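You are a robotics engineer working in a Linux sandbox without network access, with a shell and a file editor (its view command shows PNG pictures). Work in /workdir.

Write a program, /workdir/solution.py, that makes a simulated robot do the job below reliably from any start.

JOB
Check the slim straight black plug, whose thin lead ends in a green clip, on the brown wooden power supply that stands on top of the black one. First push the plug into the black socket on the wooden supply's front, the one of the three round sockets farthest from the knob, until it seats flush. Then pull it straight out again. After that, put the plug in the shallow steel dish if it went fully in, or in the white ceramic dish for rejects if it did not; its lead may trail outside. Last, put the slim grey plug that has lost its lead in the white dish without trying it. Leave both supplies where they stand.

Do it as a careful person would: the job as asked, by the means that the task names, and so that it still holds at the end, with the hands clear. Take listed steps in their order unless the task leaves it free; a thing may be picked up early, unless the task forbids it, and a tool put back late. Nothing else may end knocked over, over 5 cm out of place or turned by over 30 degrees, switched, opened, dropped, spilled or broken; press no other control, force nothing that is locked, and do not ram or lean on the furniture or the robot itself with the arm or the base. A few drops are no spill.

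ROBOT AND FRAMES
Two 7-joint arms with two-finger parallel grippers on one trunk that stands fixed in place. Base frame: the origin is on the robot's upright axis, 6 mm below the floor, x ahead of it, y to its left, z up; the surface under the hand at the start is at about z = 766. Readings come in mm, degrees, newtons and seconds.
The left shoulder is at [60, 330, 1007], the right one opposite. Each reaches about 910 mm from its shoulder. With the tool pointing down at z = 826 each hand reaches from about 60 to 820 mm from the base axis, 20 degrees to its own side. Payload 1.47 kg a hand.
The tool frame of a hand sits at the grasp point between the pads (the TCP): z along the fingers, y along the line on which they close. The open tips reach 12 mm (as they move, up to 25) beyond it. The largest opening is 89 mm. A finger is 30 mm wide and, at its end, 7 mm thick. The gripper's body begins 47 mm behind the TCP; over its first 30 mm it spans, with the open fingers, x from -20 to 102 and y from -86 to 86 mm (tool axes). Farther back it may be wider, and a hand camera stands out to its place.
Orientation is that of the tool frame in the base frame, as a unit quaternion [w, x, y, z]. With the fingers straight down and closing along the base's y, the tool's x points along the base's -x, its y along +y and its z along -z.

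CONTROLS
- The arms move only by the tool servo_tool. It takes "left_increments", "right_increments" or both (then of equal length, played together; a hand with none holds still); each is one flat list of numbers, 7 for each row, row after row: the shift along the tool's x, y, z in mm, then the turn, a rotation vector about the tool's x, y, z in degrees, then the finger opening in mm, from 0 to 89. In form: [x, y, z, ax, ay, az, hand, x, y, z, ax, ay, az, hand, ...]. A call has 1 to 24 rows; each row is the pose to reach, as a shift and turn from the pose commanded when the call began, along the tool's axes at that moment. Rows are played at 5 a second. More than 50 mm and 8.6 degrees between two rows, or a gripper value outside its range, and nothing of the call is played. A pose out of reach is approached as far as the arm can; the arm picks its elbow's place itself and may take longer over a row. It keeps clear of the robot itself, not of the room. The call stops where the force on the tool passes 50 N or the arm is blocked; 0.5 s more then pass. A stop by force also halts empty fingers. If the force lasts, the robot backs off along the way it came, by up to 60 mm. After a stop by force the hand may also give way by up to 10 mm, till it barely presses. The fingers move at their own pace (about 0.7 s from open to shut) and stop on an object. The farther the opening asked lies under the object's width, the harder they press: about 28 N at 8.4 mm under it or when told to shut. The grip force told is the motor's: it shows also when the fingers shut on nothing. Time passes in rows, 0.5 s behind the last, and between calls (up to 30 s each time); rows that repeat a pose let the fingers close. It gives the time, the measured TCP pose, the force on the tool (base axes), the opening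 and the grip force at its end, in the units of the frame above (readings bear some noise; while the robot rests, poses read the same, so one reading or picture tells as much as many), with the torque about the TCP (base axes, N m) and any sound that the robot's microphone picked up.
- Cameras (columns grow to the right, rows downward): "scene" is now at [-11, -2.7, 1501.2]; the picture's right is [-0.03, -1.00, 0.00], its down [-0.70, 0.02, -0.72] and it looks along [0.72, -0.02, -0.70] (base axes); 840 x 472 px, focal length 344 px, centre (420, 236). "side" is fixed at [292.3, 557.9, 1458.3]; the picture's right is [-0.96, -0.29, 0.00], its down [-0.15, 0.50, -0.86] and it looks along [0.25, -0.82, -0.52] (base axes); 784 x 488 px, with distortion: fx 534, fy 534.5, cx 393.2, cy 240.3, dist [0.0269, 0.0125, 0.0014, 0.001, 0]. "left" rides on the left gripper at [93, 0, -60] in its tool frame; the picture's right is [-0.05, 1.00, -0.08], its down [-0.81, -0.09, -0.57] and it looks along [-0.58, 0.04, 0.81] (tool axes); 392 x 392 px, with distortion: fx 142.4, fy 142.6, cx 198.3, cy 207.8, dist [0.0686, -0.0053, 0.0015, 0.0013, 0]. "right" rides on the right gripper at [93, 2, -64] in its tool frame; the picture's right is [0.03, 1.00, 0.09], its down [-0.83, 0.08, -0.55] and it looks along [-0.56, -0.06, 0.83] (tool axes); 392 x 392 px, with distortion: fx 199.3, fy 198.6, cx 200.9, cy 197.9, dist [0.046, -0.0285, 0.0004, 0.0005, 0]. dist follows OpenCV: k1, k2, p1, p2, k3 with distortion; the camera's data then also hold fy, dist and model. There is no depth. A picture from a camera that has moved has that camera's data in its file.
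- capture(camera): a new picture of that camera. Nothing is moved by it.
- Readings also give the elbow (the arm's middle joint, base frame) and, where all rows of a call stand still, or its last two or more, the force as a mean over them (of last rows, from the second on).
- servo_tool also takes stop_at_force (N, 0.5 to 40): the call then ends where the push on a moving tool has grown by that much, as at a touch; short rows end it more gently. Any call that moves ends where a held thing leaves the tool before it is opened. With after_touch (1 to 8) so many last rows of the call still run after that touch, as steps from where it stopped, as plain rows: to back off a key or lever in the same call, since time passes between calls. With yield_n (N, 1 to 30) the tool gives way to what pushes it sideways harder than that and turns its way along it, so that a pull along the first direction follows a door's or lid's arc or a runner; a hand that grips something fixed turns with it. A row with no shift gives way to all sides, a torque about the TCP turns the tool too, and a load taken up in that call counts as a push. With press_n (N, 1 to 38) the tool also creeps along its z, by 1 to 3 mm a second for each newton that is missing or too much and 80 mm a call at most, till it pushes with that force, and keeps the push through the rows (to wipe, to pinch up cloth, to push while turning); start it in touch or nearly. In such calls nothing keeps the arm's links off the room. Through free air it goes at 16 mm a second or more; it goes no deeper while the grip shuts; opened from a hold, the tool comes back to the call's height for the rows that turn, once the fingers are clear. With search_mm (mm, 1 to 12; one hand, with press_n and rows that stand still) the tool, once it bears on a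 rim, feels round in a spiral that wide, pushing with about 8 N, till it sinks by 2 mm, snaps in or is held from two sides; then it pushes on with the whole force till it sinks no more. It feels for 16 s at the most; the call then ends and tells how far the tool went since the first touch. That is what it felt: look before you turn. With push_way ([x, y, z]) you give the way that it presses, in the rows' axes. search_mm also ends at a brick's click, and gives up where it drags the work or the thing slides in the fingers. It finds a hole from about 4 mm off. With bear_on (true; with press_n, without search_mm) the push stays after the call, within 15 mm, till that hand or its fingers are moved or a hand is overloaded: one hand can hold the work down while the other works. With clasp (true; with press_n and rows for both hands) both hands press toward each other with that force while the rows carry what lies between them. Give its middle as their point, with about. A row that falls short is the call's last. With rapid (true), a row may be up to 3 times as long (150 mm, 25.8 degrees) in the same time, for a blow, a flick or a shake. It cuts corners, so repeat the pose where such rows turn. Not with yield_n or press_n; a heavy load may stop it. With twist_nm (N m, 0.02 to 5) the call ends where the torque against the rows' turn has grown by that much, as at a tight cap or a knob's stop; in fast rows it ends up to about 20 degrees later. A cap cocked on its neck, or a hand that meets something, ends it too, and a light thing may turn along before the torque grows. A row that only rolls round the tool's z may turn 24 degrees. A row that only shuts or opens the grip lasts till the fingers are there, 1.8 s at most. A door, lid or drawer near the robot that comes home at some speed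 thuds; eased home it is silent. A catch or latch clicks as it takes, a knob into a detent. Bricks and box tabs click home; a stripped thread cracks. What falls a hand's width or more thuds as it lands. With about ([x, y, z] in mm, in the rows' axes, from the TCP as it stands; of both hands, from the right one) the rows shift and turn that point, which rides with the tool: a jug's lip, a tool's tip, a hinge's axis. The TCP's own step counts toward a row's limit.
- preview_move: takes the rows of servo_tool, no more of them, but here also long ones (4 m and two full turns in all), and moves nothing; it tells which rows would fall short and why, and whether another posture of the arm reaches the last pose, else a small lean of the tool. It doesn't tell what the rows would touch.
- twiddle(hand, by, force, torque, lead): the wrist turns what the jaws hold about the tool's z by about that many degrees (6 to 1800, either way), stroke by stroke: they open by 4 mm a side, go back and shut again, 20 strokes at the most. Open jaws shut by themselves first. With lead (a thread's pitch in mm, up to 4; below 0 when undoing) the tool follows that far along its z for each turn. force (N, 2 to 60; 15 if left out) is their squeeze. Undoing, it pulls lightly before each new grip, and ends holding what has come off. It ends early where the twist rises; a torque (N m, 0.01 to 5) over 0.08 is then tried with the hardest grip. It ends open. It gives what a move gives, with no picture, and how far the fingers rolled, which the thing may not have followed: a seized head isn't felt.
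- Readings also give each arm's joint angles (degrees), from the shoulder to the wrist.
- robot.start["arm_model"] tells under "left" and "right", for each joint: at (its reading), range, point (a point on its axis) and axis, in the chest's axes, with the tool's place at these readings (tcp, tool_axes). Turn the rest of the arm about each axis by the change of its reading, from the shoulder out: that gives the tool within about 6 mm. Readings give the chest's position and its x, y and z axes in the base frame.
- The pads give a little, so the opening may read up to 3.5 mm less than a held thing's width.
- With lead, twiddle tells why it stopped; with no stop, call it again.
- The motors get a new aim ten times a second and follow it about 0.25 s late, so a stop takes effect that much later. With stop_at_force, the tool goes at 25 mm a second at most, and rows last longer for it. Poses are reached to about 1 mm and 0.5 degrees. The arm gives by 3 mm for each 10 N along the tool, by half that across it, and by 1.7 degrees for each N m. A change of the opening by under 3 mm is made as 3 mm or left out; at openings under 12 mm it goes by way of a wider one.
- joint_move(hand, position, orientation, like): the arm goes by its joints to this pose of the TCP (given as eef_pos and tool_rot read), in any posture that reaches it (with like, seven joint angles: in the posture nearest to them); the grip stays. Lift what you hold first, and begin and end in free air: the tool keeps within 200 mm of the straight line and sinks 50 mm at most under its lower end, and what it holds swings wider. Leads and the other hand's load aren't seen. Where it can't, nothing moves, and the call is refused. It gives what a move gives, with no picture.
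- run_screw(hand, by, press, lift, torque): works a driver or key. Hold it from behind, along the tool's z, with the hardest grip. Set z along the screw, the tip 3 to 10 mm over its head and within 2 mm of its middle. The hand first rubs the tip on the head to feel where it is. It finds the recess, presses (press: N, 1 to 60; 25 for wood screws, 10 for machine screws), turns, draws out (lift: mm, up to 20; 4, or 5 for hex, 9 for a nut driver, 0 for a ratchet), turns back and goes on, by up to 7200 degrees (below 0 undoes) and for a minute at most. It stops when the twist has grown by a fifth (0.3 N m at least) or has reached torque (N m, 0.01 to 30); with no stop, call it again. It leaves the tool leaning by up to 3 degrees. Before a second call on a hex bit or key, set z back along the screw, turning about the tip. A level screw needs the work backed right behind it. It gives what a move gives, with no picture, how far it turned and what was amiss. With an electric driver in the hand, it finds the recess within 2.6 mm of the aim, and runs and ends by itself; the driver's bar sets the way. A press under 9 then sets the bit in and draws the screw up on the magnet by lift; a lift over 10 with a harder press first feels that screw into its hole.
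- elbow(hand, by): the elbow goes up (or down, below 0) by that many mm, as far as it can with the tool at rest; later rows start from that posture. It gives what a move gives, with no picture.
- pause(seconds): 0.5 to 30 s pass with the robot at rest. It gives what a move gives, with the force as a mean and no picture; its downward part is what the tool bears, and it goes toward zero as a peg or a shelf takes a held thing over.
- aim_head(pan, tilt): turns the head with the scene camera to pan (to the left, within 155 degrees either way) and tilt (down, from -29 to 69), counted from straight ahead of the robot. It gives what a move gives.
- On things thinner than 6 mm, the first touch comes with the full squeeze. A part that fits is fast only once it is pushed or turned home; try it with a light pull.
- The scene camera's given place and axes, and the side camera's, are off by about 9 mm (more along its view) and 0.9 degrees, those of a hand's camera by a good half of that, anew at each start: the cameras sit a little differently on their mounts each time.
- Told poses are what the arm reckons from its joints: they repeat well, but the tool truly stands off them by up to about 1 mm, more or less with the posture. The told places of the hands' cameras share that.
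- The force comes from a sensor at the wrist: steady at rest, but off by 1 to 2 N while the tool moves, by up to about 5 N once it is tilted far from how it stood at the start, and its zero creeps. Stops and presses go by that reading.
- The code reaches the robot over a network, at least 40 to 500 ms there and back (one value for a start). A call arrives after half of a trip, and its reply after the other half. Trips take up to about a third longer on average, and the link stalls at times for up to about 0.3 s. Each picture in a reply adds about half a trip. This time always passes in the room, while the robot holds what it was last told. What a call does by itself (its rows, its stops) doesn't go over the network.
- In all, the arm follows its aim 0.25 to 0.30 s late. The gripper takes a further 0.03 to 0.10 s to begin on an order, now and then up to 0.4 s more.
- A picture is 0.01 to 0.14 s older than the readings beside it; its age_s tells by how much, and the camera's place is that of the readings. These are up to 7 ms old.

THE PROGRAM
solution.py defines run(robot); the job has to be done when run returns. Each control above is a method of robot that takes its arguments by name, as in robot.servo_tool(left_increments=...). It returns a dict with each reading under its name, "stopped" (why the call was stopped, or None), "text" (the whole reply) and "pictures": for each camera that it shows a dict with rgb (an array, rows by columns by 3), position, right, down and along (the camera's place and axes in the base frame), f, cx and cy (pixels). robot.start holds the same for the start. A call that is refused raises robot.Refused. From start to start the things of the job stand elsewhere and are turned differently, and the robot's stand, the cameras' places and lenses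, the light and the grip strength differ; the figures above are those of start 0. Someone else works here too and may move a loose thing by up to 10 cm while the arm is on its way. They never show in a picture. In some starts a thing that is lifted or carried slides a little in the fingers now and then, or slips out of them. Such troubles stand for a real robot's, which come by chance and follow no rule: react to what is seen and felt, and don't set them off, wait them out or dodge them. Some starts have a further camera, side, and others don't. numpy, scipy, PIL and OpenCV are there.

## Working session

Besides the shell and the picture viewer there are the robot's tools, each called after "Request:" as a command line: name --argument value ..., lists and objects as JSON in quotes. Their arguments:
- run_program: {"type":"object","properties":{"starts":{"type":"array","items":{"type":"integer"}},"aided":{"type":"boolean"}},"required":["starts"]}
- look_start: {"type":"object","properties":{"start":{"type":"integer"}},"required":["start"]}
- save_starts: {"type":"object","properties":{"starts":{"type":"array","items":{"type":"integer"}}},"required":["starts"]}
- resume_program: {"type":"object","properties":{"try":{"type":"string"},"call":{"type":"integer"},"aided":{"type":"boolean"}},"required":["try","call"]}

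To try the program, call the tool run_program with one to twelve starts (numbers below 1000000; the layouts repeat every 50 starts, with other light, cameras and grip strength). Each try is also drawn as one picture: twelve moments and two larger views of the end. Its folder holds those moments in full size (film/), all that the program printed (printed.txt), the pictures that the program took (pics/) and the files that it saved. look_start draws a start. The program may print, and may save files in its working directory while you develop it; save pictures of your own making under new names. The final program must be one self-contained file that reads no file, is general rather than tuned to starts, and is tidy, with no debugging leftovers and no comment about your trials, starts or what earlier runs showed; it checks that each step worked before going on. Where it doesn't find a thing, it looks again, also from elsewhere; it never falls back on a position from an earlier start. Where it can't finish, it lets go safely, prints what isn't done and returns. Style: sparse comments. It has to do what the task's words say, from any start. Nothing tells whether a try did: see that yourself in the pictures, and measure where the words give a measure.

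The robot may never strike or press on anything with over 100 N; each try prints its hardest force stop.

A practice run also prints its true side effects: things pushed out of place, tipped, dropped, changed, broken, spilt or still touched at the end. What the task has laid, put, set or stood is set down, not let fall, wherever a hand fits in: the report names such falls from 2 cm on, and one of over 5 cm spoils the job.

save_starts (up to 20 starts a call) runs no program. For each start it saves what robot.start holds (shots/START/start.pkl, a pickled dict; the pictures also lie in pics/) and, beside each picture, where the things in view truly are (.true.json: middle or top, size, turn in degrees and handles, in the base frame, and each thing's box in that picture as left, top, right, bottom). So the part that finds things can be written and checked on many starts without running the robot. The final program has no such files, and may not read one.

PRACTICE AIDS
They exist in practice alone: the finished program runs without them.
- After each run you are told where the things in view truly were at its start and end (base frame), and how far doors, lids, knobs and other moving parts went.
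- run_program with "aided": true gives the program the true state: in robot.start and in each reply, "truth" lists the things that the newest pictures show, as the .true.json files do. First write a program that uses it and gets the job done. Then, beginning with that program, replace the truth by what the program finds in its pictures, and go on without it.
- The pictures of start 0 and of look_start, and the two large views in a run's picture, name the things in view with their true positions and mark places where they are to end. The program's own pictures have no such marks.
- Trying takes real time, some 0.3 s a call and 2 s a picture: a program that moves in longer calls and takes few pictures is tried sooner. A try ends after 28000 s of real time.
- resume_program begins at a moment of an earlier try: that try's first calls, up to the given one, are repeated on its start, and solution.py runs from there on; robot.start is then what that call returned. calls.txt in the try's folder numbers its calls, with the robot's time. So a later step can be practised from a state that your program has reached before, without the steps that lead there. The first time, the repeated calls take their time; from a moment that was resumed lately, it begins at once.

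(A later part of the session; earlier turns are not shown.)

View /workdir/v/a.png

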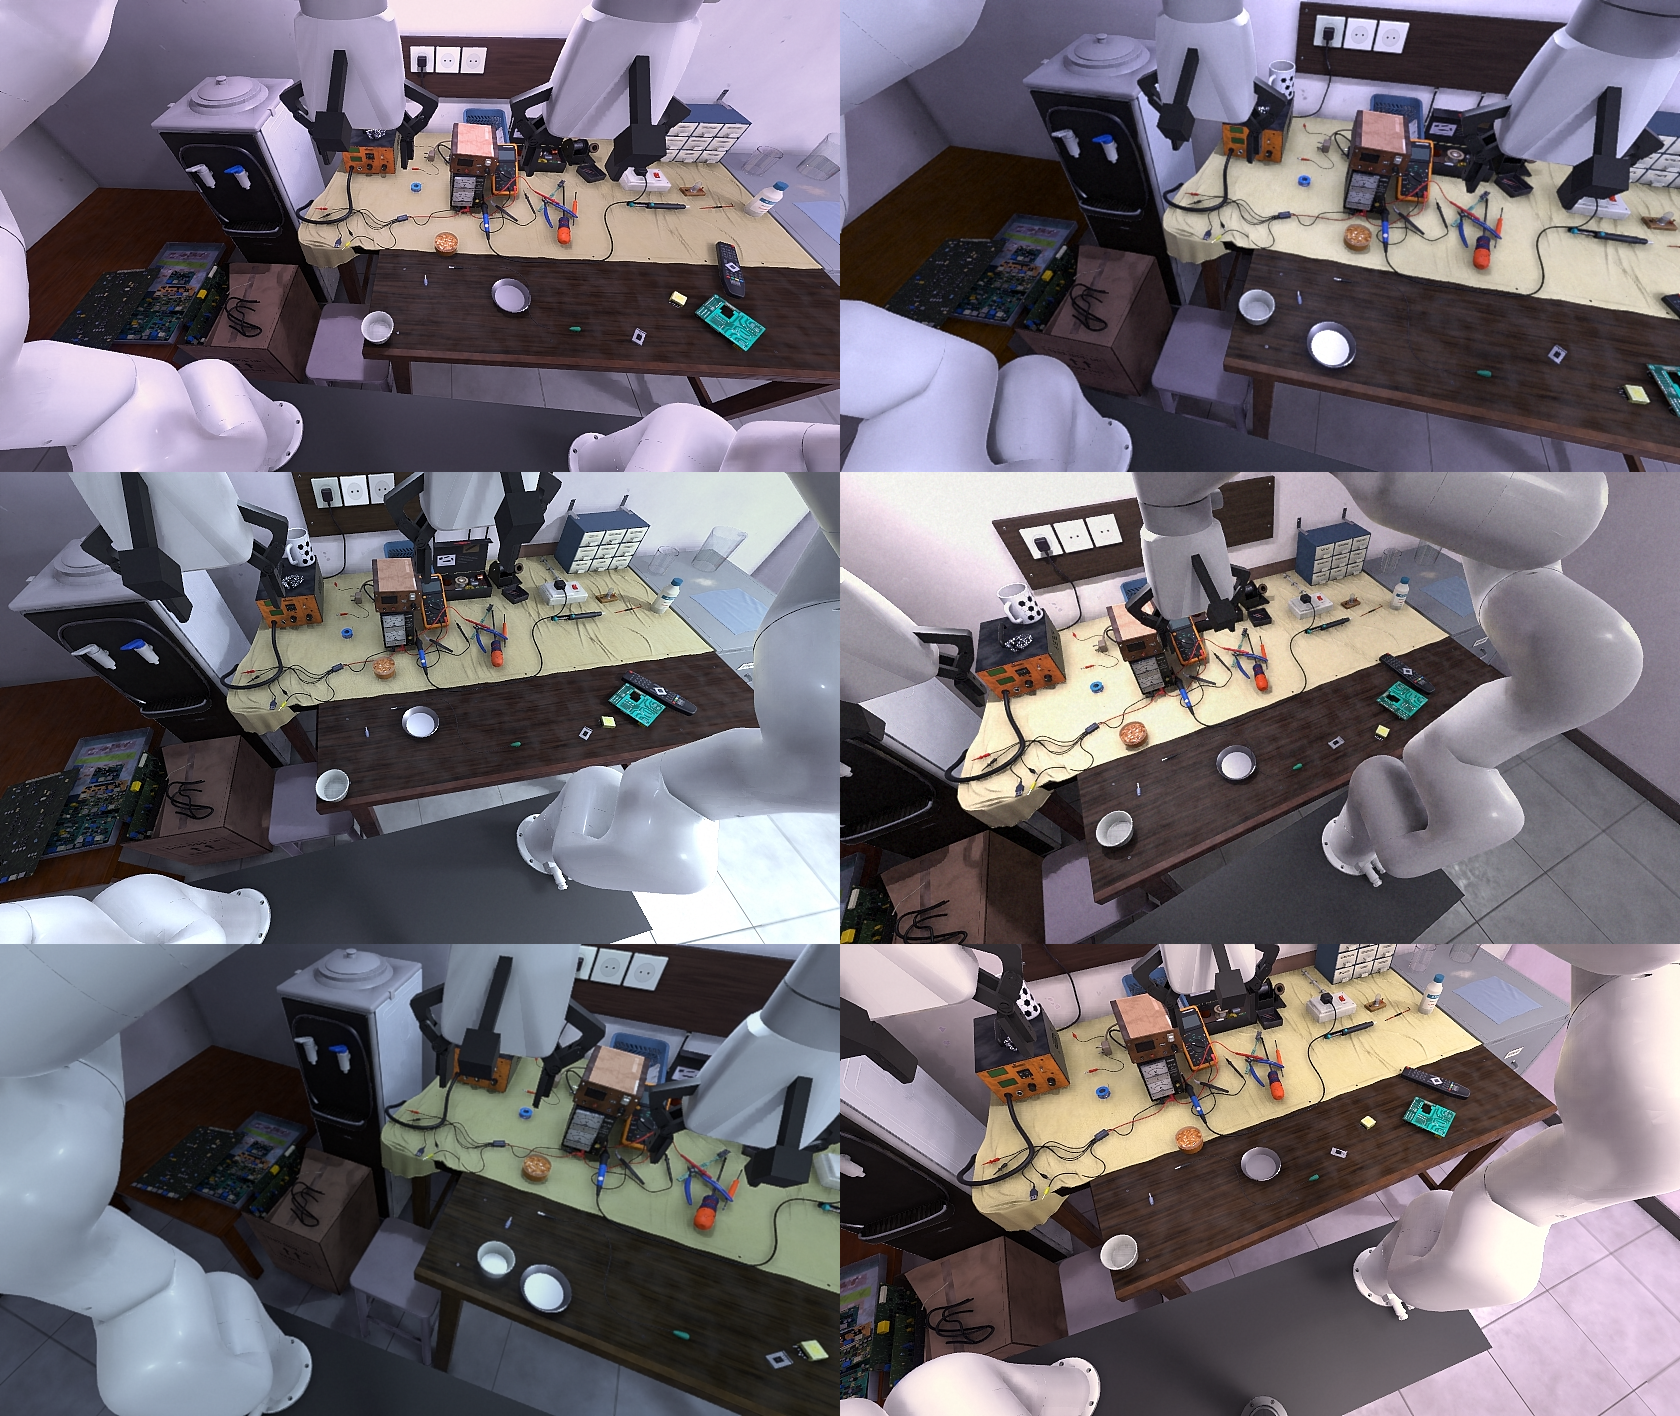

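View /workdir/v/b.png

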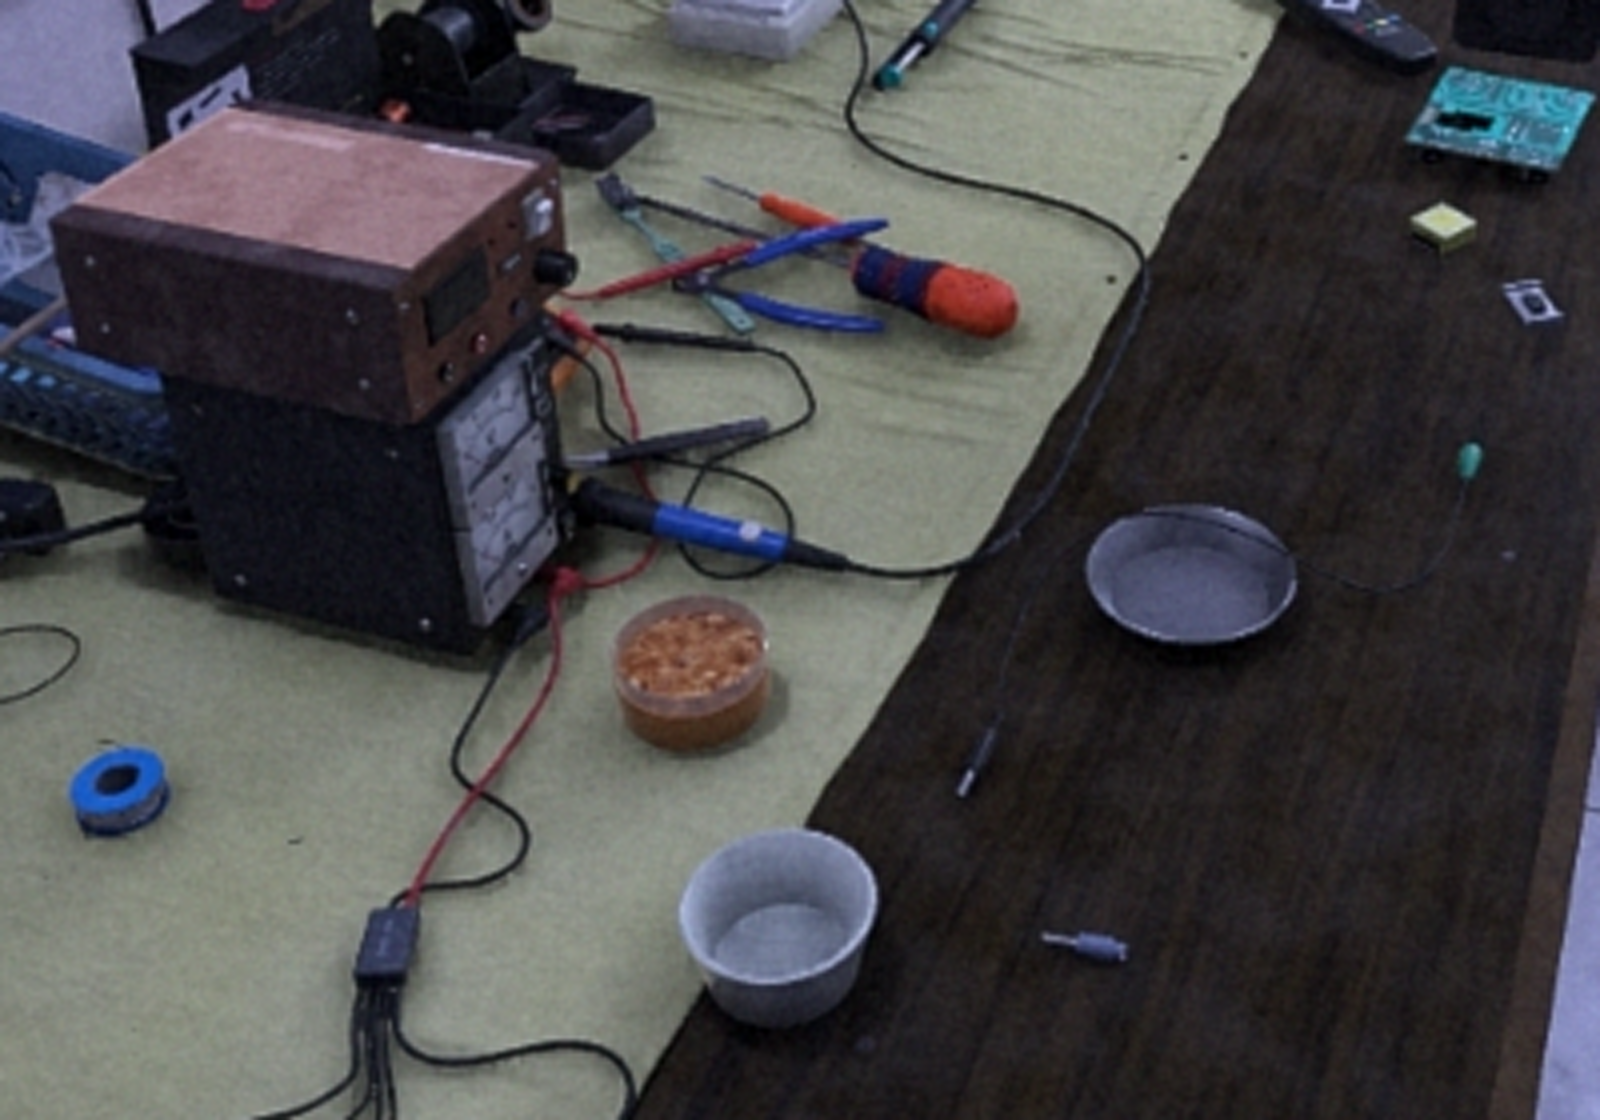

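View /workdir/v/c.png

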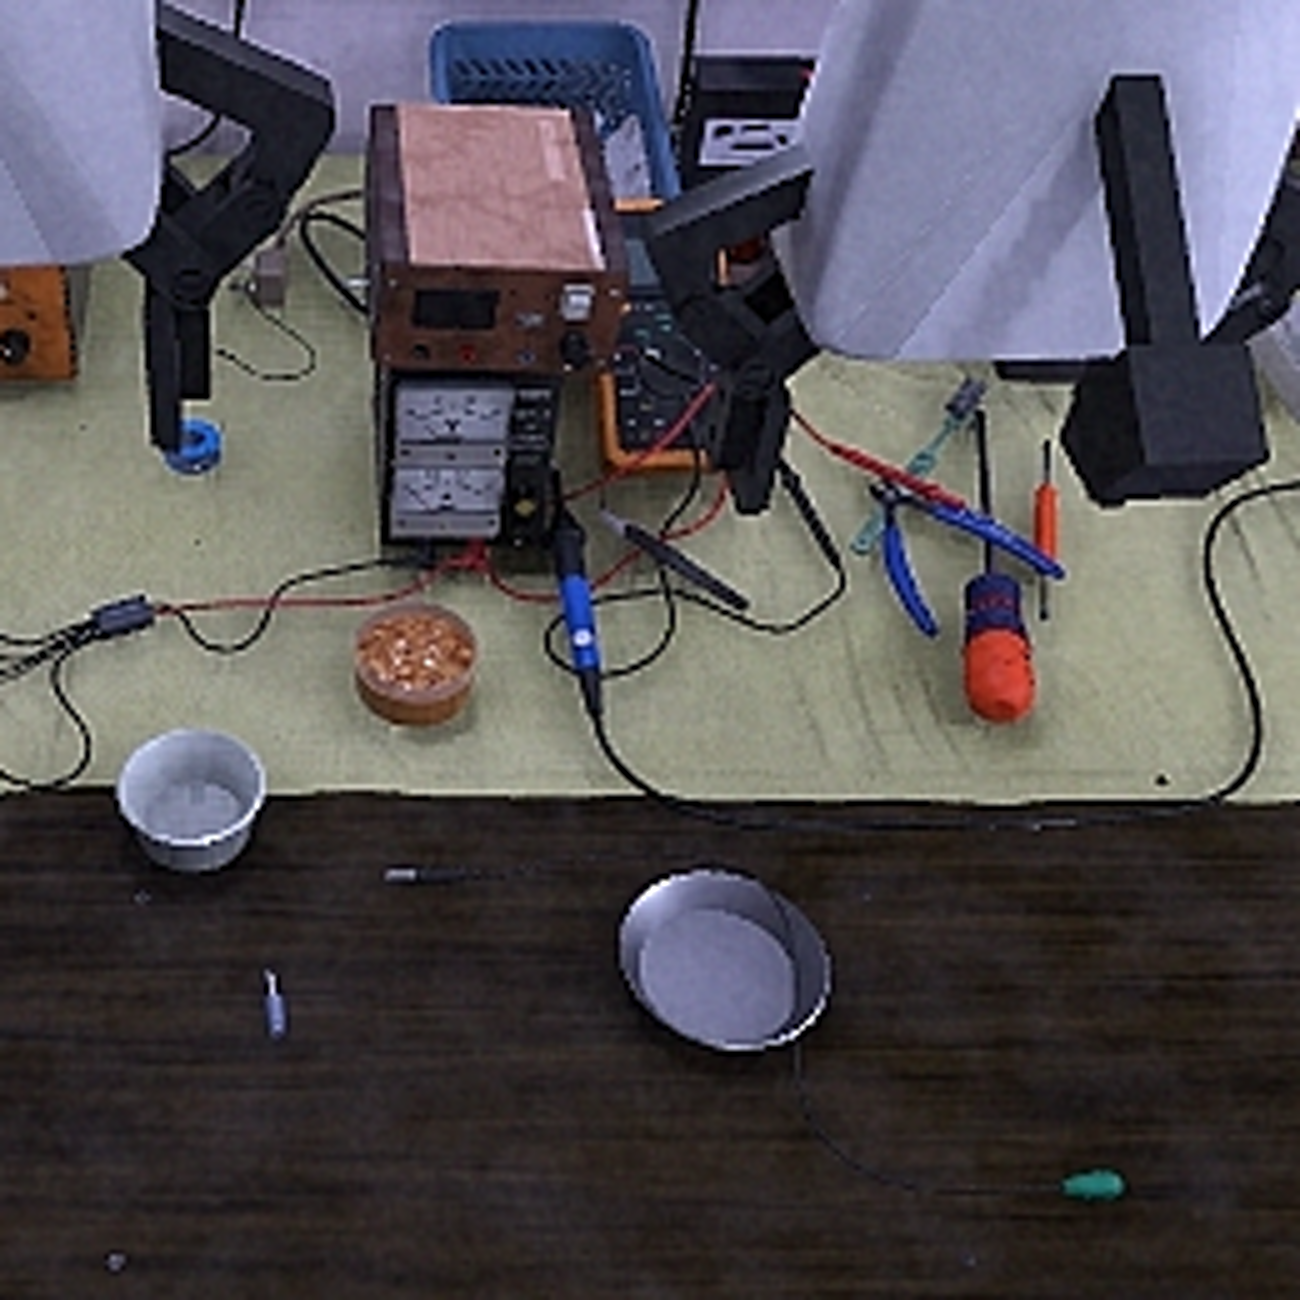

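```bash
cd /workdir && mkdir -p dev && cat > dev/lib0.py <<'E'
import numpy as np, cv2, pickle
from scipy.spatial.transform import Rotation as Rot
np.set_printoptions(precision=2, suppress=True, linewidth=160)

def unit(v):
    v=np.asarray(v,float); return v/np.linalg.norm(v)
def tool(heading, lean):
    h,l=np.radians([heading,lean])
    f=np.array([np.cos(h),np.sin(h),0]); up=np.array([0,0,1.])
    z=f*np.sin(l)-up*np.cos(l); x=f*np.cos(l)+up*np.sin(l)
    return np.column_stack([x,np.cross(z,x),z])
class Bot:
    def __init__(s,robot):
        s.r=robot; s.st=dict(robot.start); s.grip={h:(0. if s.st[h+'_gripper_force']>5 else min(89.,s.st[h+'_finger_gap'])) for h in ('left','right') if h+'_finger_gap' in s.st}; s.T={}; s.log=[]; s.note(robot.start)
    def note(s,o):
        s.st.update(o)
        t=o.get('truth')
        if t:
            for x in (t['things'] if isinstance(t,dict) else t): s.T[x['name']]=x
        return o
    def pose(s,h):
        w,x,y,z=s.st[h+'_tool_rot']
        return np.array(s.st[h+'_eef_pos'],float),Rot.from_quat([x,y,z,w]).as_matrix()
    def move(s,h,p=None,R=None,grip=None,step=45,turn=8,hold=0,**kw):
        p0,R0=s.pose(h)
        d=np.zeros(3) if p is None else R0.T@(np.asarray(p,float)-p0)
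        rv=np.zeros(3) if R is None else Rot.from_matrix(R0.T@R).as_rotvec(degrees=True)
        if grip is not None: s.grip[h]=grip
        n=max(1,int(np.ceil(max(np.linalg.norm(d)/step,np.linalg.norm(rv)/turn))))
        m=min(n,24-hold)
        rows=[]
        for i in list(range(1,m+1))+[m]*hold: rows+=[*(d*i/n),*(rv*i/n),s.grip[h]]
        o=s.note(s.r.servo_tool(**{h+'_increments':[float(v) for v in rows]},**kw))
        if m<n and not o['stopped']: return s.move(h,p,R,None,step,turn,hold,**kw)
        return o
    def cap(s,c,tag=''):
        o=s.note(s.r.capture(camera=c)); pic=o['pictures'][c]
        s.log.append(dict(tag=tag,cam=c,pic=pic,L=s.pose('left'),R=s.pose('right'),T=dict(s.T),gap=(s.st['left_finger_gap'],s.st['right_finger_gap'])))
        return pic
    def show(s,h,tag=''):
        st=s.st
        print(tag,'t',st['clock'],'p',st[h+'_eef_pos'],'F',st[h+'_wrist_force'],'M',st[h+'_ft_torque'],'gap',st[h+'_finger_gap'],st[h+'_gripper_force'],st['stopped'])
    def save(s):
        pickle.dump(s.log,open('log.pkl','wb'))
E
cat > dev/e1.py <<'E'
def run(robot):
    b=Bot(robot)
    print(robot.start['truth'])
    P=np.array(b.T['straight black plug']['centre']); S=np.array(b.T['wooden power supply']['centre'])
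    o=b.move('left',[330,260,1150]); print(o['text']); print(o.keys(), o['pictures'].keys())
    o=b.move('right',P+[0,-40,150],tool(90,45),grip=40); print(o['text'])
    b.cap('right')
    b.move('right',P+[0,-20,50],tool(90,45)); b.show('right'); b.cap('right')
    b.move('right',grip=9,hold=3); b.show('right'); b.cap('right')
    b.move('left',P+[-130,130,110],tool(-45,45)); b.show('left'); b.cap('left')
    b.cap('side'); b.cap('scene')
    b.move('left',[330,260,1150],tool(-45,45))
    K=S+[-86,43,-14]
    b.move('right',K+[-170,0,40],tool(0,45),grip=60); b.show('right'); b.cap('right')
    b.move('right',K+[-110,0,10],tool(0,45)); b.show('right'); b.cap('right')
    b.move('right',K+[-70,0,10],tool(0,45)); b.show('right'); o=b.cap('right'); b.cap('side')
    o=b.move('right',K+[-60,0,-50],tool(0,65)); b.show('right'); b.cap('right'); print(o['text'])
    print(robot.capture(camera='scene')['text'])
    print(b.T)
    b.save()
E
cat dev/lib0.py dev/e1.py > solution.py
```

```text
(no output)
```

Request:
run_program --starts '[0]' --aided true

```text
start 0: the program ran to its end; ended at 29 s after 22 calls; force stops 0; side effects: none; picture: runs/002_start0/film.png
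truly, at the start (base frame, mm): straight black plug middle [520.0, -89.0, 771.0], turned -2.0 degrees; wooden power supply middle [849.0, -143.0, 940.0], turned -92.0 degrees; steel parts dish middle [457.0, -226.0, 776.0], turned 175.0 degrees; straight grey plug middle [447.0, -8.0, 771.0], turned -85.0 degrees; white solvent dish middle [559.0, 32.0, 784.0], turned 177.0 degrees; thin green-clip lead middle [446.0, -241.0, 775.0]
truly, at the end (base frame, mm): straight black plug middle [520.0, -89.0, 771.0], turned -2.0 degrees; wooden power supply middle [849.0, -143.0, 940.0], turned -92.0 degrees; steel parts dish middle [457.0, -226.0, 776.0], turned 175.0 degrees; straight grey plug middle [447.0, -8.0, 771.0], turned -85.0 degrees; white solvent dish middle [559.0, 32.0, 784.0], turned 177.0 degrees; voltage knob middle [756.0, -165.0, 817.0], turned to -135.0 degrees (shut -135.0, open 135.0); angled black plug middle [757.0, -102.0, 780.0], turned -92.0 degrees; flux tub middle [656.0, -93.0, 783.0], turned -104.0 degrees; wooden supply knob middle [754.0, -183.0, 927.0], turned to -135.0 degrees (shut -135.0, open 135.0); angled red plug middle [756.0, -132.0, 780.0], turned -92.0 degrees; dc supply switch middle [757.0, -165.0, 788.0], turned to -12.0 degrees (shut -12.0, open 12.0); red supply lead middle [722.0, -34.0, 772.0]; wooden supply switch middle [757.0, -180.0, 955.0], turned to -12.0 degrees (shut -12.0, open 12.0); iron temperature wheel middle [670.0, -190.0, 785.0], turned to 25.0 degrees (shut -125.0, open 125.0); dc power supply middle [829.0, -133.0, 836.0], turned -92.0 degrees; soldering iron middle [731.0, -194.0, 779.0], turned -1.0 degrees
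truly, parts that move: iron temperature wheel turns from -125 (shut) to 125 (open) degrees: 25 at the start, 25 to 25 on the way, 25 at the end; wooden supply knob turns from -135 (shut) to 135 (open) degrees: -135 at the start, -135 to -135 on the way, -135 at the end; wooden supply switch turns from -12 (shut) to 12 (open) degrees: -12 at the start, -12 to -12 on the way, -12 at the end; voltage knob turns from -135 (shut) to 135 (open) degrees: -135 at the start, -135 to -135 on the way, -135 at the end; dc supply switch turns from -12 (shut) to 12 (open) degrees: -12 at the start, -12 to -12 on the way, -12 at the end
ture wheel': {'name': 'iron temperature wheel', 'centre': [670.0, -190.0, 785.0], 'handles': [[670.0, -190.0, 785.0]], 'moves': 'turns', 'axis': [0.02, -0.26, -0.97], 'pivot': [670.0, -191.0, 783.0], 'now': 25.0, 'shut_open': [-125.0, 125.0]}, 'wooden supply knob': {'name': 'wooden supply knob', 'centre': [754.0, -183.0, 927.0], 'handles': [[752.0, -183.0, 927.0]], 'moves': 'turns', 'axis': [1.0, -0.03, 0.0], 'pivot': [762.0, -183.0, 927.0], 'now': -135.0, 'shut_open': [-135.0, 135.0]}, 'wooden supply switch': {'name': 'wooden supply switch', 'centre': [757.0, -180.0, 955.0], 'handles': [[753.0, -181.0, 959.0]], 'moves': 'turns', 'axis': [0.03, 1.0, 0.05], 'pivot': [760.0, -181.0, 956.0], 'now': -12.0, 'shut_open': [-12.0, 12.0]}, 'soldering iron': {'name': 'soldering iron', 'centre': [731.0, -194.0, 779.0], 'size': [218.0, 26.0, 26.0], 'yaw': -1.0, 'tilt': 15, 'foot_top_z': [760.0, 797.0]}, 'voltage knob': {'name': 'voltage knob', 'centre': [756.0, -165.0, 817.0], 'handles': [[754.0, -164.0, 817.0]], 'moves': 'turns', 'axis': [1.0, -0.03, 0.0], 'pivot': [762.0, -165.0, 817.0], 'now': -135.0, 'shut_open': [-135.0, 135.0]}, 'angled red plug': {'name': 'angled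 red plug', 'centre': [756.0, -132.0, 780.0], 'size': [23.0, 10.0, 36.0], 'yaw': -92.0, 'tilt': 90, 'foot_top_z': [775.0, 785.0]}, 'red supply lead': {'name': 'red supply lead', 'centre': [722.0, -34.0, 772.0], 'corners': [[743.0, -122.0, 780.0], [712.0, 59.0, 772.0], [712.0, 59.0, 772.0], [743.0, -122.0, 780.0]], 'top_z': 780.0}, 'angled black plug': {'name': 'angled black plug', 'centre': [757.0, -102.0, 780.0], 'size': [23.0, 10.0, 36.0], 'yaw': -92.0, 'tilt': 90, 'foot_top_z': [775.0, 785.0]}, 'dc supply switch': {'name': 'dc supply switch', 'centre': [757.0, -165.0, 788.0], 'handles': [[754.0, -164.0, 791.0]], 'moves': 'turns', 'axis': [0.03, 1.0, 0.0], 'pivot': [760.0, -165.0, 788.0], 'now': -12.0, 'shut_open': [-12.0, 12.0]}, 'black supply lead': {'name': 'black supply lead', 'centre': [720.0, -10.0, 771.0], 'corners': [[744.0, -92.0, 780.0], [718.0, 61.0, 772.0], [687.0, 25.0, 768.0], [744.0, -92.0, 780.0]], 'top_z': 780.0}, 'black meter lead': {'name': 'black meter lead', 'centre': [717.0, -257.0, 770.0], 'corners': [[808.0, -282.0, 800.0], [684.0, -173.0, 768.0], [658.0, -200.0, 768.0], [737.0, -361.0, 769.0]], 'top_z': 800.0}, 'dc power supply': {'name': 'dc power supply', 'centre': [829.0, -133.0, 836.0], 'size': [100.0, 149.0, 139.0], 'yaw': -92.0, 'tilt': 0, 'foot_top_z': [766.0, 905.0]}}
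```

```bash
cd /workdir && ls runs/002_start0 runs/002_start0/pics; cut -c1-400 runs/002_start0/printed.txt | head -120; cat runs/002_start0/calls.txt | cut -c1-150
cat > dev/sheet.py <<'E'
import sys,pickle,cv2,numpy as np
def sheet(ims,cols,out,scale=1):
    ims=[cv2.resize(i,None,fx=scale,fy=scale,interpolation=cv2.INTER_CUBIC) for i in ims]
    H=max(i.shape[0] for i in ims); W=max(i.shape[1] for i in ims)
    rows=-(-len(ims)//cols); S=np.zeros((rows*H,cols*W,3),np.uint8)
    for k,i in enumerate(ims): S[k//cols*H:k//cols*H+i.shape[0],k%cols*W:k%cols*W+i.shape[1]]=i if i.ndim==3 else i[...,None]
    cv2.imwrite(out,S[...,::-1])
def gam(i,g=0.6): return (255*(i/255.)**g).astype(np.uint8)
if __name__=='__main__':
    L=pickle.load(open(sys.argv[1]+'/log.pkl','rb'))
    idx=[int(x) for x in sys.argv[2].split(',')]
    sheet([gam(L[i]['pic']['rgb'],0.7) for i in idx],int(sys.argv[3]),'/workdir/v/a.png',float(sys.argv[4]))
E
python3 dev/sheet.py runs/002_start0 0,1,2,3,6,7,8,10 3 1.6
```

```text
runs/002_start0:
calls.txt
film
film.png
log.pkl
pics
printed.txt
solution.py

runs/002_start0/pics:
000_left.json
000_left.png
000_right.json
000_right.png
000_scene.json
000_scene.png
000_side.json
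000_side.png
004_right.json
004_right.png
006_right.json
006_right.png
008_right.json
008_right.png
011_left.json
011_left.png
012_side.json
012_side.png
013_scene.json
013_scene.png
017_right.json
017_right.png
019_right.json
019_right.png
021_right.json
021_right.png
022_side.json
022_side.png
025_right.json
025_right.png
026_scene.json
026_scene.png
[{'name': 'straight black plug', 'centre': [520.0, -89.0, 771.0], 'size': [9.0, 9.0, 41.0], 'yaw': -2.0, 'tilt': 90, 'foot_top_z': [766.0, 776.0]}, {'name': 'wooden power supply', 'centre': [849.0, -143.0, 940.0], 'size': [136.0, 172.0, 74.0], 'yaw': -92.0, 'tilt': 3, 'foot_top_z': [900.0, 980.0]}, {'name': 'steel parts dish', 'centre': [457.0, -226.0, 776.0], 'size': [100.0, 98.0, 19.0], 'yaw': 1
clock: 1.9
left_eef_pos: [330.3, 260.6, 1149.5]
left_tool_rot: [0.0, 0.0, 1.0, -0.001]
left_wrist_force: [-0.1, 0.2, 0.5]
left_ft_torque: [-0.02, -0.02, 0.0]
left_finger_gap: 88.9
left_gripper_force: 0.0
left_joint angles: [36.7, -36.9, -13.4, 118.0, -8.0, 98.1, -155.2]
left_elbow: [-40.9, 421.2, 1272.0]
right_eef_pos: [345.3, -185.2, 1200.9]
right_tool_rot: [0.0, 0.0, 1.0, 0.0]
right_wrist_force: [0.0, 0.0, 0.2]
right_ft_torque: [-0.02, 0.01, 0.0]
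right_finger_gap: 88.9
right_gripper_force: 0.0
right_joint angles: [66.1, -28.2, -24.9, 101.0, -11.8, 104.7, -139.1]
right_elbow: [41.1, -426.9, 1288.0]
left joints allow a turn about the tool's z of: [100.0, -360.0]
chest position: [0.2, 0.1, 1007.0]
chest axes: [[1.0, 0.0001, 0.0], [-0.0001, 1.0, 0.0], [0.0, 0.0, 1.0]]
head pan, tilt: [-1.7, 44.2]
dict_keys(['stopped', 'text', 'clock', 'left_eef_pos', 'left_tool_rot', 'left_wrist_force', 'left_ft_torque', 'left_finger_gap', 'left_gripper_force', 'left_joint angles', 'left_elbow', 'right_eef_pos', 'right_tool_rot', 'right_wrist_force', 'right_ft_torque', 'right_finger_gap', 'right_gripper_force', 'right_joint angles', 'right_elbow', "left joints allow a turn about the tool's z of", 'chest po
clock: 6.0
left_eef_pos: [330.2, 260.1, 1149.8]
left_tool_rot: [0.0, 0.0, 1.0, 0.0]
left_wrist_force: [0.0, -0.4, 0.0]
left_ft_torque: [0.06, -0.01, -0.01]
left_finger_gap: 88.9
left_gripper_force: 0.1
left_joint angles: [36.7, -36.9, -13.3, 117.9, -8.0, 98.2, -155.1]
left_elbow: [-41.2, 420.0, 1271.9]
right_eef_pos: [519.9, -128.1, 921.8]
right_tool_rot: [-0.268, 0.654, 0.654, 0.271]
right_wrist_force: [-0.4, 0.3, -0.8]
right_ft_torque: [0.05, -0.02, -0.04]
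right_finger_gap: 39.9
right_gripper_force: 0.0
right_joint angles: [53.4, 10.6, -48.1, 123.8, 62.6, 63.0, -121.6]
right_elbow: [144.0, -283.0, 1288.9]
right joints allow a turn about the tool's z of: [300.0, -50.0]
chest position: [0.2, 0.0, 1007.0]
chest axes: [[1.0, 0.0, 0.0], [0.0, 1.0, 0.0], [0.0, 0.0, 1.0]]
head pan, tilt: [-1.7, 44.2]
 t 7.8 p [520.2, -109.8, 821.3] F [-0.1, 0.2, -0.5] M [0.03, 0.01, -0.01] gap 39.9 0.1 None
 t 10.1 p [519.0, -109.2, 821.0] F [-0.3, 0.5, -0.9] M [0.03, -0.01, -0.04] gap 10.1 0.0 None
 t 15.0 p [390.1, 40.8, 881.3] F [0.5, -1.3, 1.5] M [0.24, 0.17, 0.05] gap 88.9 0.0 None
 t 22.0 p [593.8, -100.0, 967.1] F [-0.7, 0.1, -1.2] M [-0.01, -0.17, -0.02] gap 59.8 0.1 None
 t 23.8 p [652.7, -99.3, 935.1] F [-1.0, 0.2, -0.6] M [-0.04, -0.18, -0.03] gap 59.8 0.2 None
 t 25.3 p [693.3, -100.3, 936.0] F [-0.3, 0.3, -0.2] M [-0.04, -0.07, -0.02] gap 59.8 0.1 None
 t 28.4 p [703.3, -100.6, 874.7] F [-1.0, 0.5, -1.0] M [-0.03, -0.18, -0.06] gap 59.8 0.1 None
clock: 28.4
left_eef_pos: [329.4, 259.9, 1149.8]
left_tool_rot: [0.145, 0.856, -0.351, 0.352]
left_wrist_force: [1.0, -1.3, 1.7]
left_ft_torque: [0.28, 0.23, 0.02]
left_finger_gap: 88.9
left_gripper_force: 0.0
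left_joint angles: [92.6, -66.8, -25.3, 127.3, 135.7, -74.1, -155.5]
left_elbow: [94.0, 579.1, 1166.0]
right_eef_pos: [703.3, -100.6, 874.7]
right_tool_rot: [0.0, 0.843, 0.002, 0.537]
right_wrist_force: [-1.0, 0.5, -1.0]
right_ft_torque: [-0.03, -0.18, -0.06]
right_finger_gap: 59.8
right_gripper_force: 0.1
right_joint angles: [38.0, 43.6, -5.9, 109.8, 45.3, -41.5, -17.5]
right_elbow: [251.9, -187.2, 1183.2]
right joints allow a turn about the tool's z of: [290.0, -330.0]
chest position: [0.2, 0.0, 1007.0]
chest axes: [[1.0, 0.0, 0.0], [0.0, 1.0, 0.0], [0.0, 0.0, 1.0]]
head pan, tilt: [-1.7, 44.2]
taken
{'straight black plug': {'name': 'straight black plug', 'centre': [520.0, -89.0, 771.0], 'size': [9.0, 9.0, 41.0], 'yaw': -2.0, 'tilt': 90, 'foot_top_z': [766.0, 776.0]}, 'wooden power supply': {'name': 'wooden power supply', 'centre': [849.0, -143.0, 940.0], 'size': [136.0, 172.0, 74.0], 'yaw': -92.0, 'tilt': 3, 'foot_top_z': [900.0, 980.0]}, 'steel parts dish': {'name': 'steel parts dish', 'cent
1 1.9 s servo_tool
2 6.0 s servo_tool
3 6.3 s capture
4 7.8 s servo_tool
5 8.0 s capture
6 10.1 s servo_tool
7 10.4 s capture
8 15.0 s servo_tool
9 15.3 s capture
10 15.7 s capture
11 16.1 s capture
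12 18.8 s servo_tool
13 22.0 s servo_tool
14 22.4 s capture
15 23.8 s servo_tool
16 24.1 s capture
17 25.3 s servo_tool
18 25.6 s capture
19 26.0 s capture
20 28.4 s servo_tool
21 28.6 s capture
22 29.0 s capture
```

View /workdir/v/a.png

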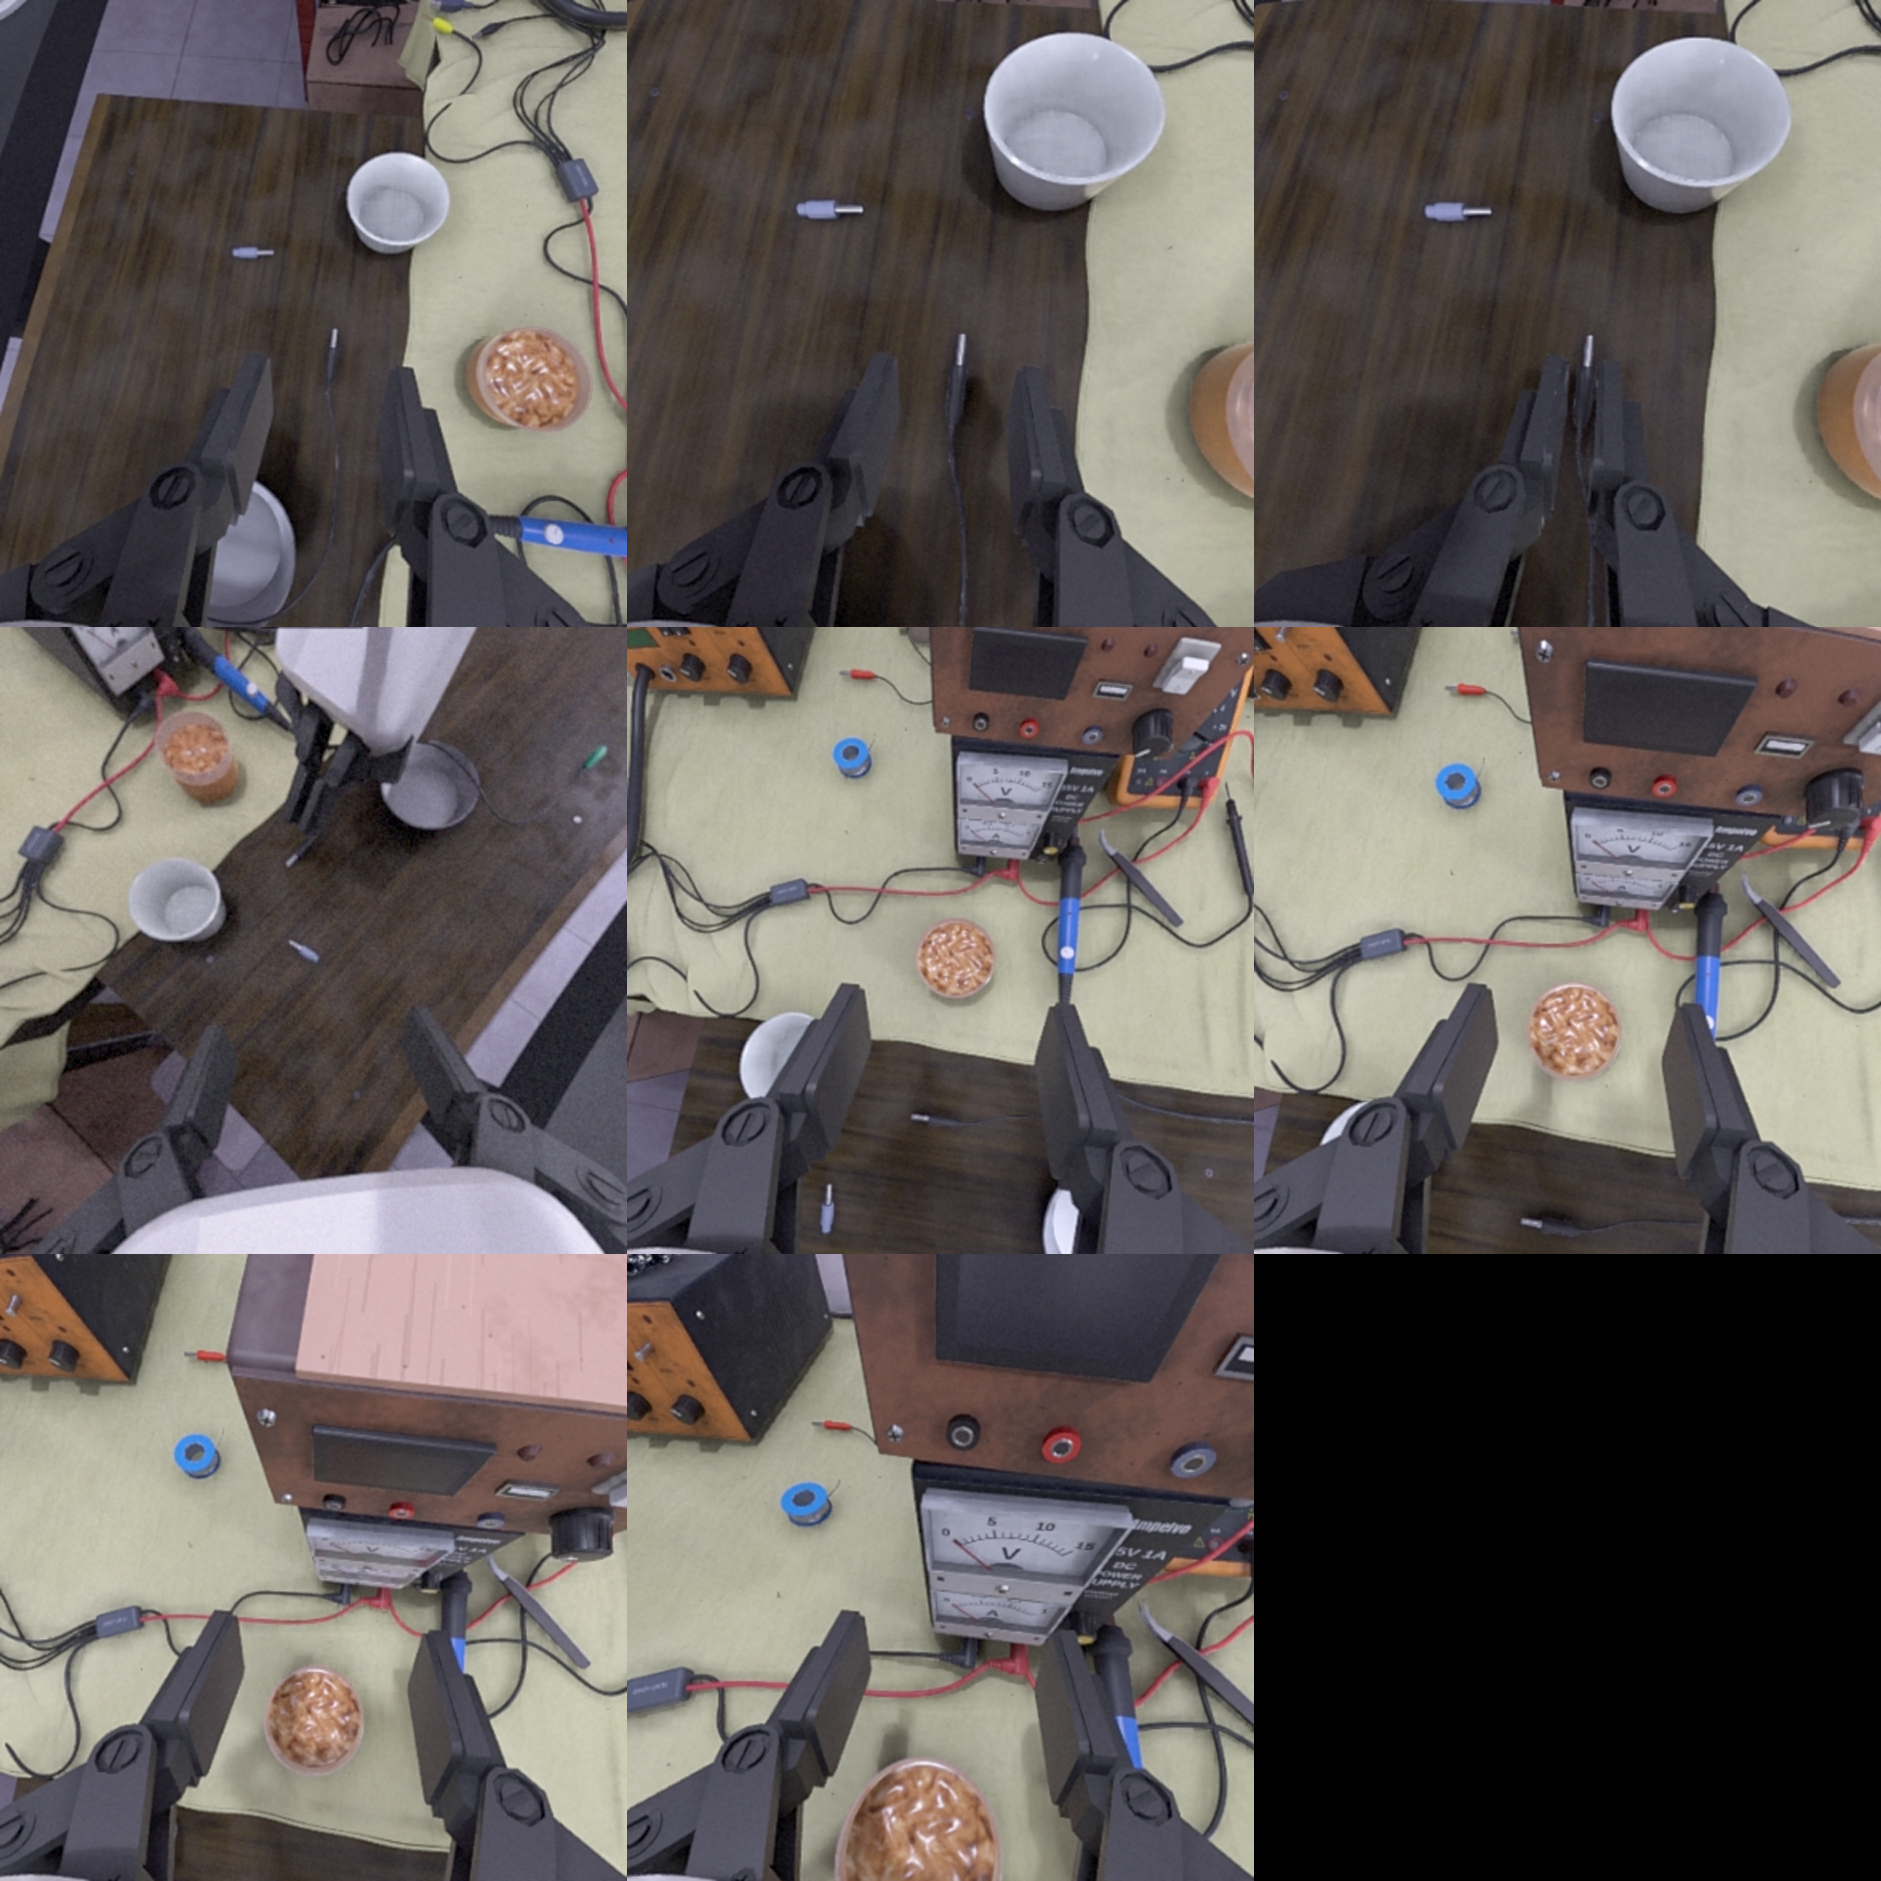

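```bash
cd /workdir && cat > dev/geo.py <<'E'
import numpy as np, cv2
def axes(pic): return np.column_stack([pic['right'],pic['down'],pic['along']])
def intr(pic):
    return np.array([[pic['f'],0,pic['cx']],[0,pic.get('fy',pic['f']),pic['cy']],[0,0,1.]]), np.array(pic.get('dist',np.zeros(5)),float)
def project(pic,P):
    P=np.asarray(P,float); q=(P-pic['position'])@axes(pic)
    x,y=q[...,0]/q[...,2],q[...,1]/q[...,2]
    K,(k1,k2,p1,p2,k3)=intr(pic); r=x*x+y*y; g=1+r*(k1+r*(k2+r*k3))
    return np.stack([K[0,0]*(x*g+2*p1*x*y+p2*(r+2*x*x))+K[0,2],K[1,1]*(y*g+p1*(r+2*y*y)+2*p2*x*y)+K[1,2]],-1)
def ray(pic,uv):
    K,d=intr(pic); uv=np.asarray(uv,float)
    n=cv2.undistortPoints(uv.reshape(-1,1,2),K,d).reshape(-1,2)
    r=np.c_[n,np.ones(len(n))]@axes(pic).T
    return (r/np.linalg.norm(r,axis=1)[:,None]).reshape(uv.shape[:-1]+(3,))
def rect(pic,o,u,v,w,h,res):
    a,b=np.meshgrid(np.arange(w)*res,np.arange(h)*res)
    m=project(pic,np.asarray(o,float)+a[...,None]*np.asarray(u)+b[...,None]*np.asarray(v)).astype(np.float32)
    return cv2.remap(pic['rgb'],m[...,0],m[...,1],cv2.INTER_CUBIC)
def tri(pics,uvs):
    A=np.zeros((3,3));b=np.zeros(3)
    for p,uv in zip(pics,uvs):
        r=ray(p,uv);M=np.eye(3)-np.outer(r,r);A+=M;b+=M@p['position']
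    X=np.linalg.solve(A,b); return X,[project(p,X)-uv for p,uv in zip(pics,uvs)]
E
cd dev && python3 -c "
from geo import *; from sheet import *
np.set_printoptions(precision=2,suppress=True)
L=pickle.load(open('../runs/002_start0/log.pkl','rb'))
ps=[L[i]['pic'] for i in (6,7,8,10)]
off=np.array([[627,627],[1254,627],[0,1254],[627,1254]])
for n,uv in dict(black=[[981,722],[1600,778],[334,1504],[963,1435]],red=[[1029,729],[1664,787],[401,1511],[1061,1447]],blue=[[1093,736],[1749,796],[490,1522],[1194,1463]]).items():
    print(n,tri(ps,(np.array(uv)-off+.5)/1.6-.5))
c,s=np.cos(np.radians(-2)),np.sin(np.radians(-2))
sheet([gam(rect(p,[765,-60,995],[s,-c,0],[0,0,-1],640,440,.25)) for p in ps],2,'../v/a.png')
"
```

```text
black (array([ 765.61, -100.36,  929.39]), [array([-0.89,  1.15]), array([0.44, 1.34]), array([ 0.45, -0.95]), array([ 0.45, -2.45])])
red (array([ 764.96, -126.71,  927.35]), [array([-0.29,  0.76]), array([0.71, 0.8 ]), array([ 0.74, -0.37]), array([-1.54, -1.72])])
blue (array([ 762.53, -160.44,  926.96]), [array([-0.21,  0.8 ]), array([0.89, 1.44]), array([1.25, 0.13]), array([-3.37, -3.08])])
```

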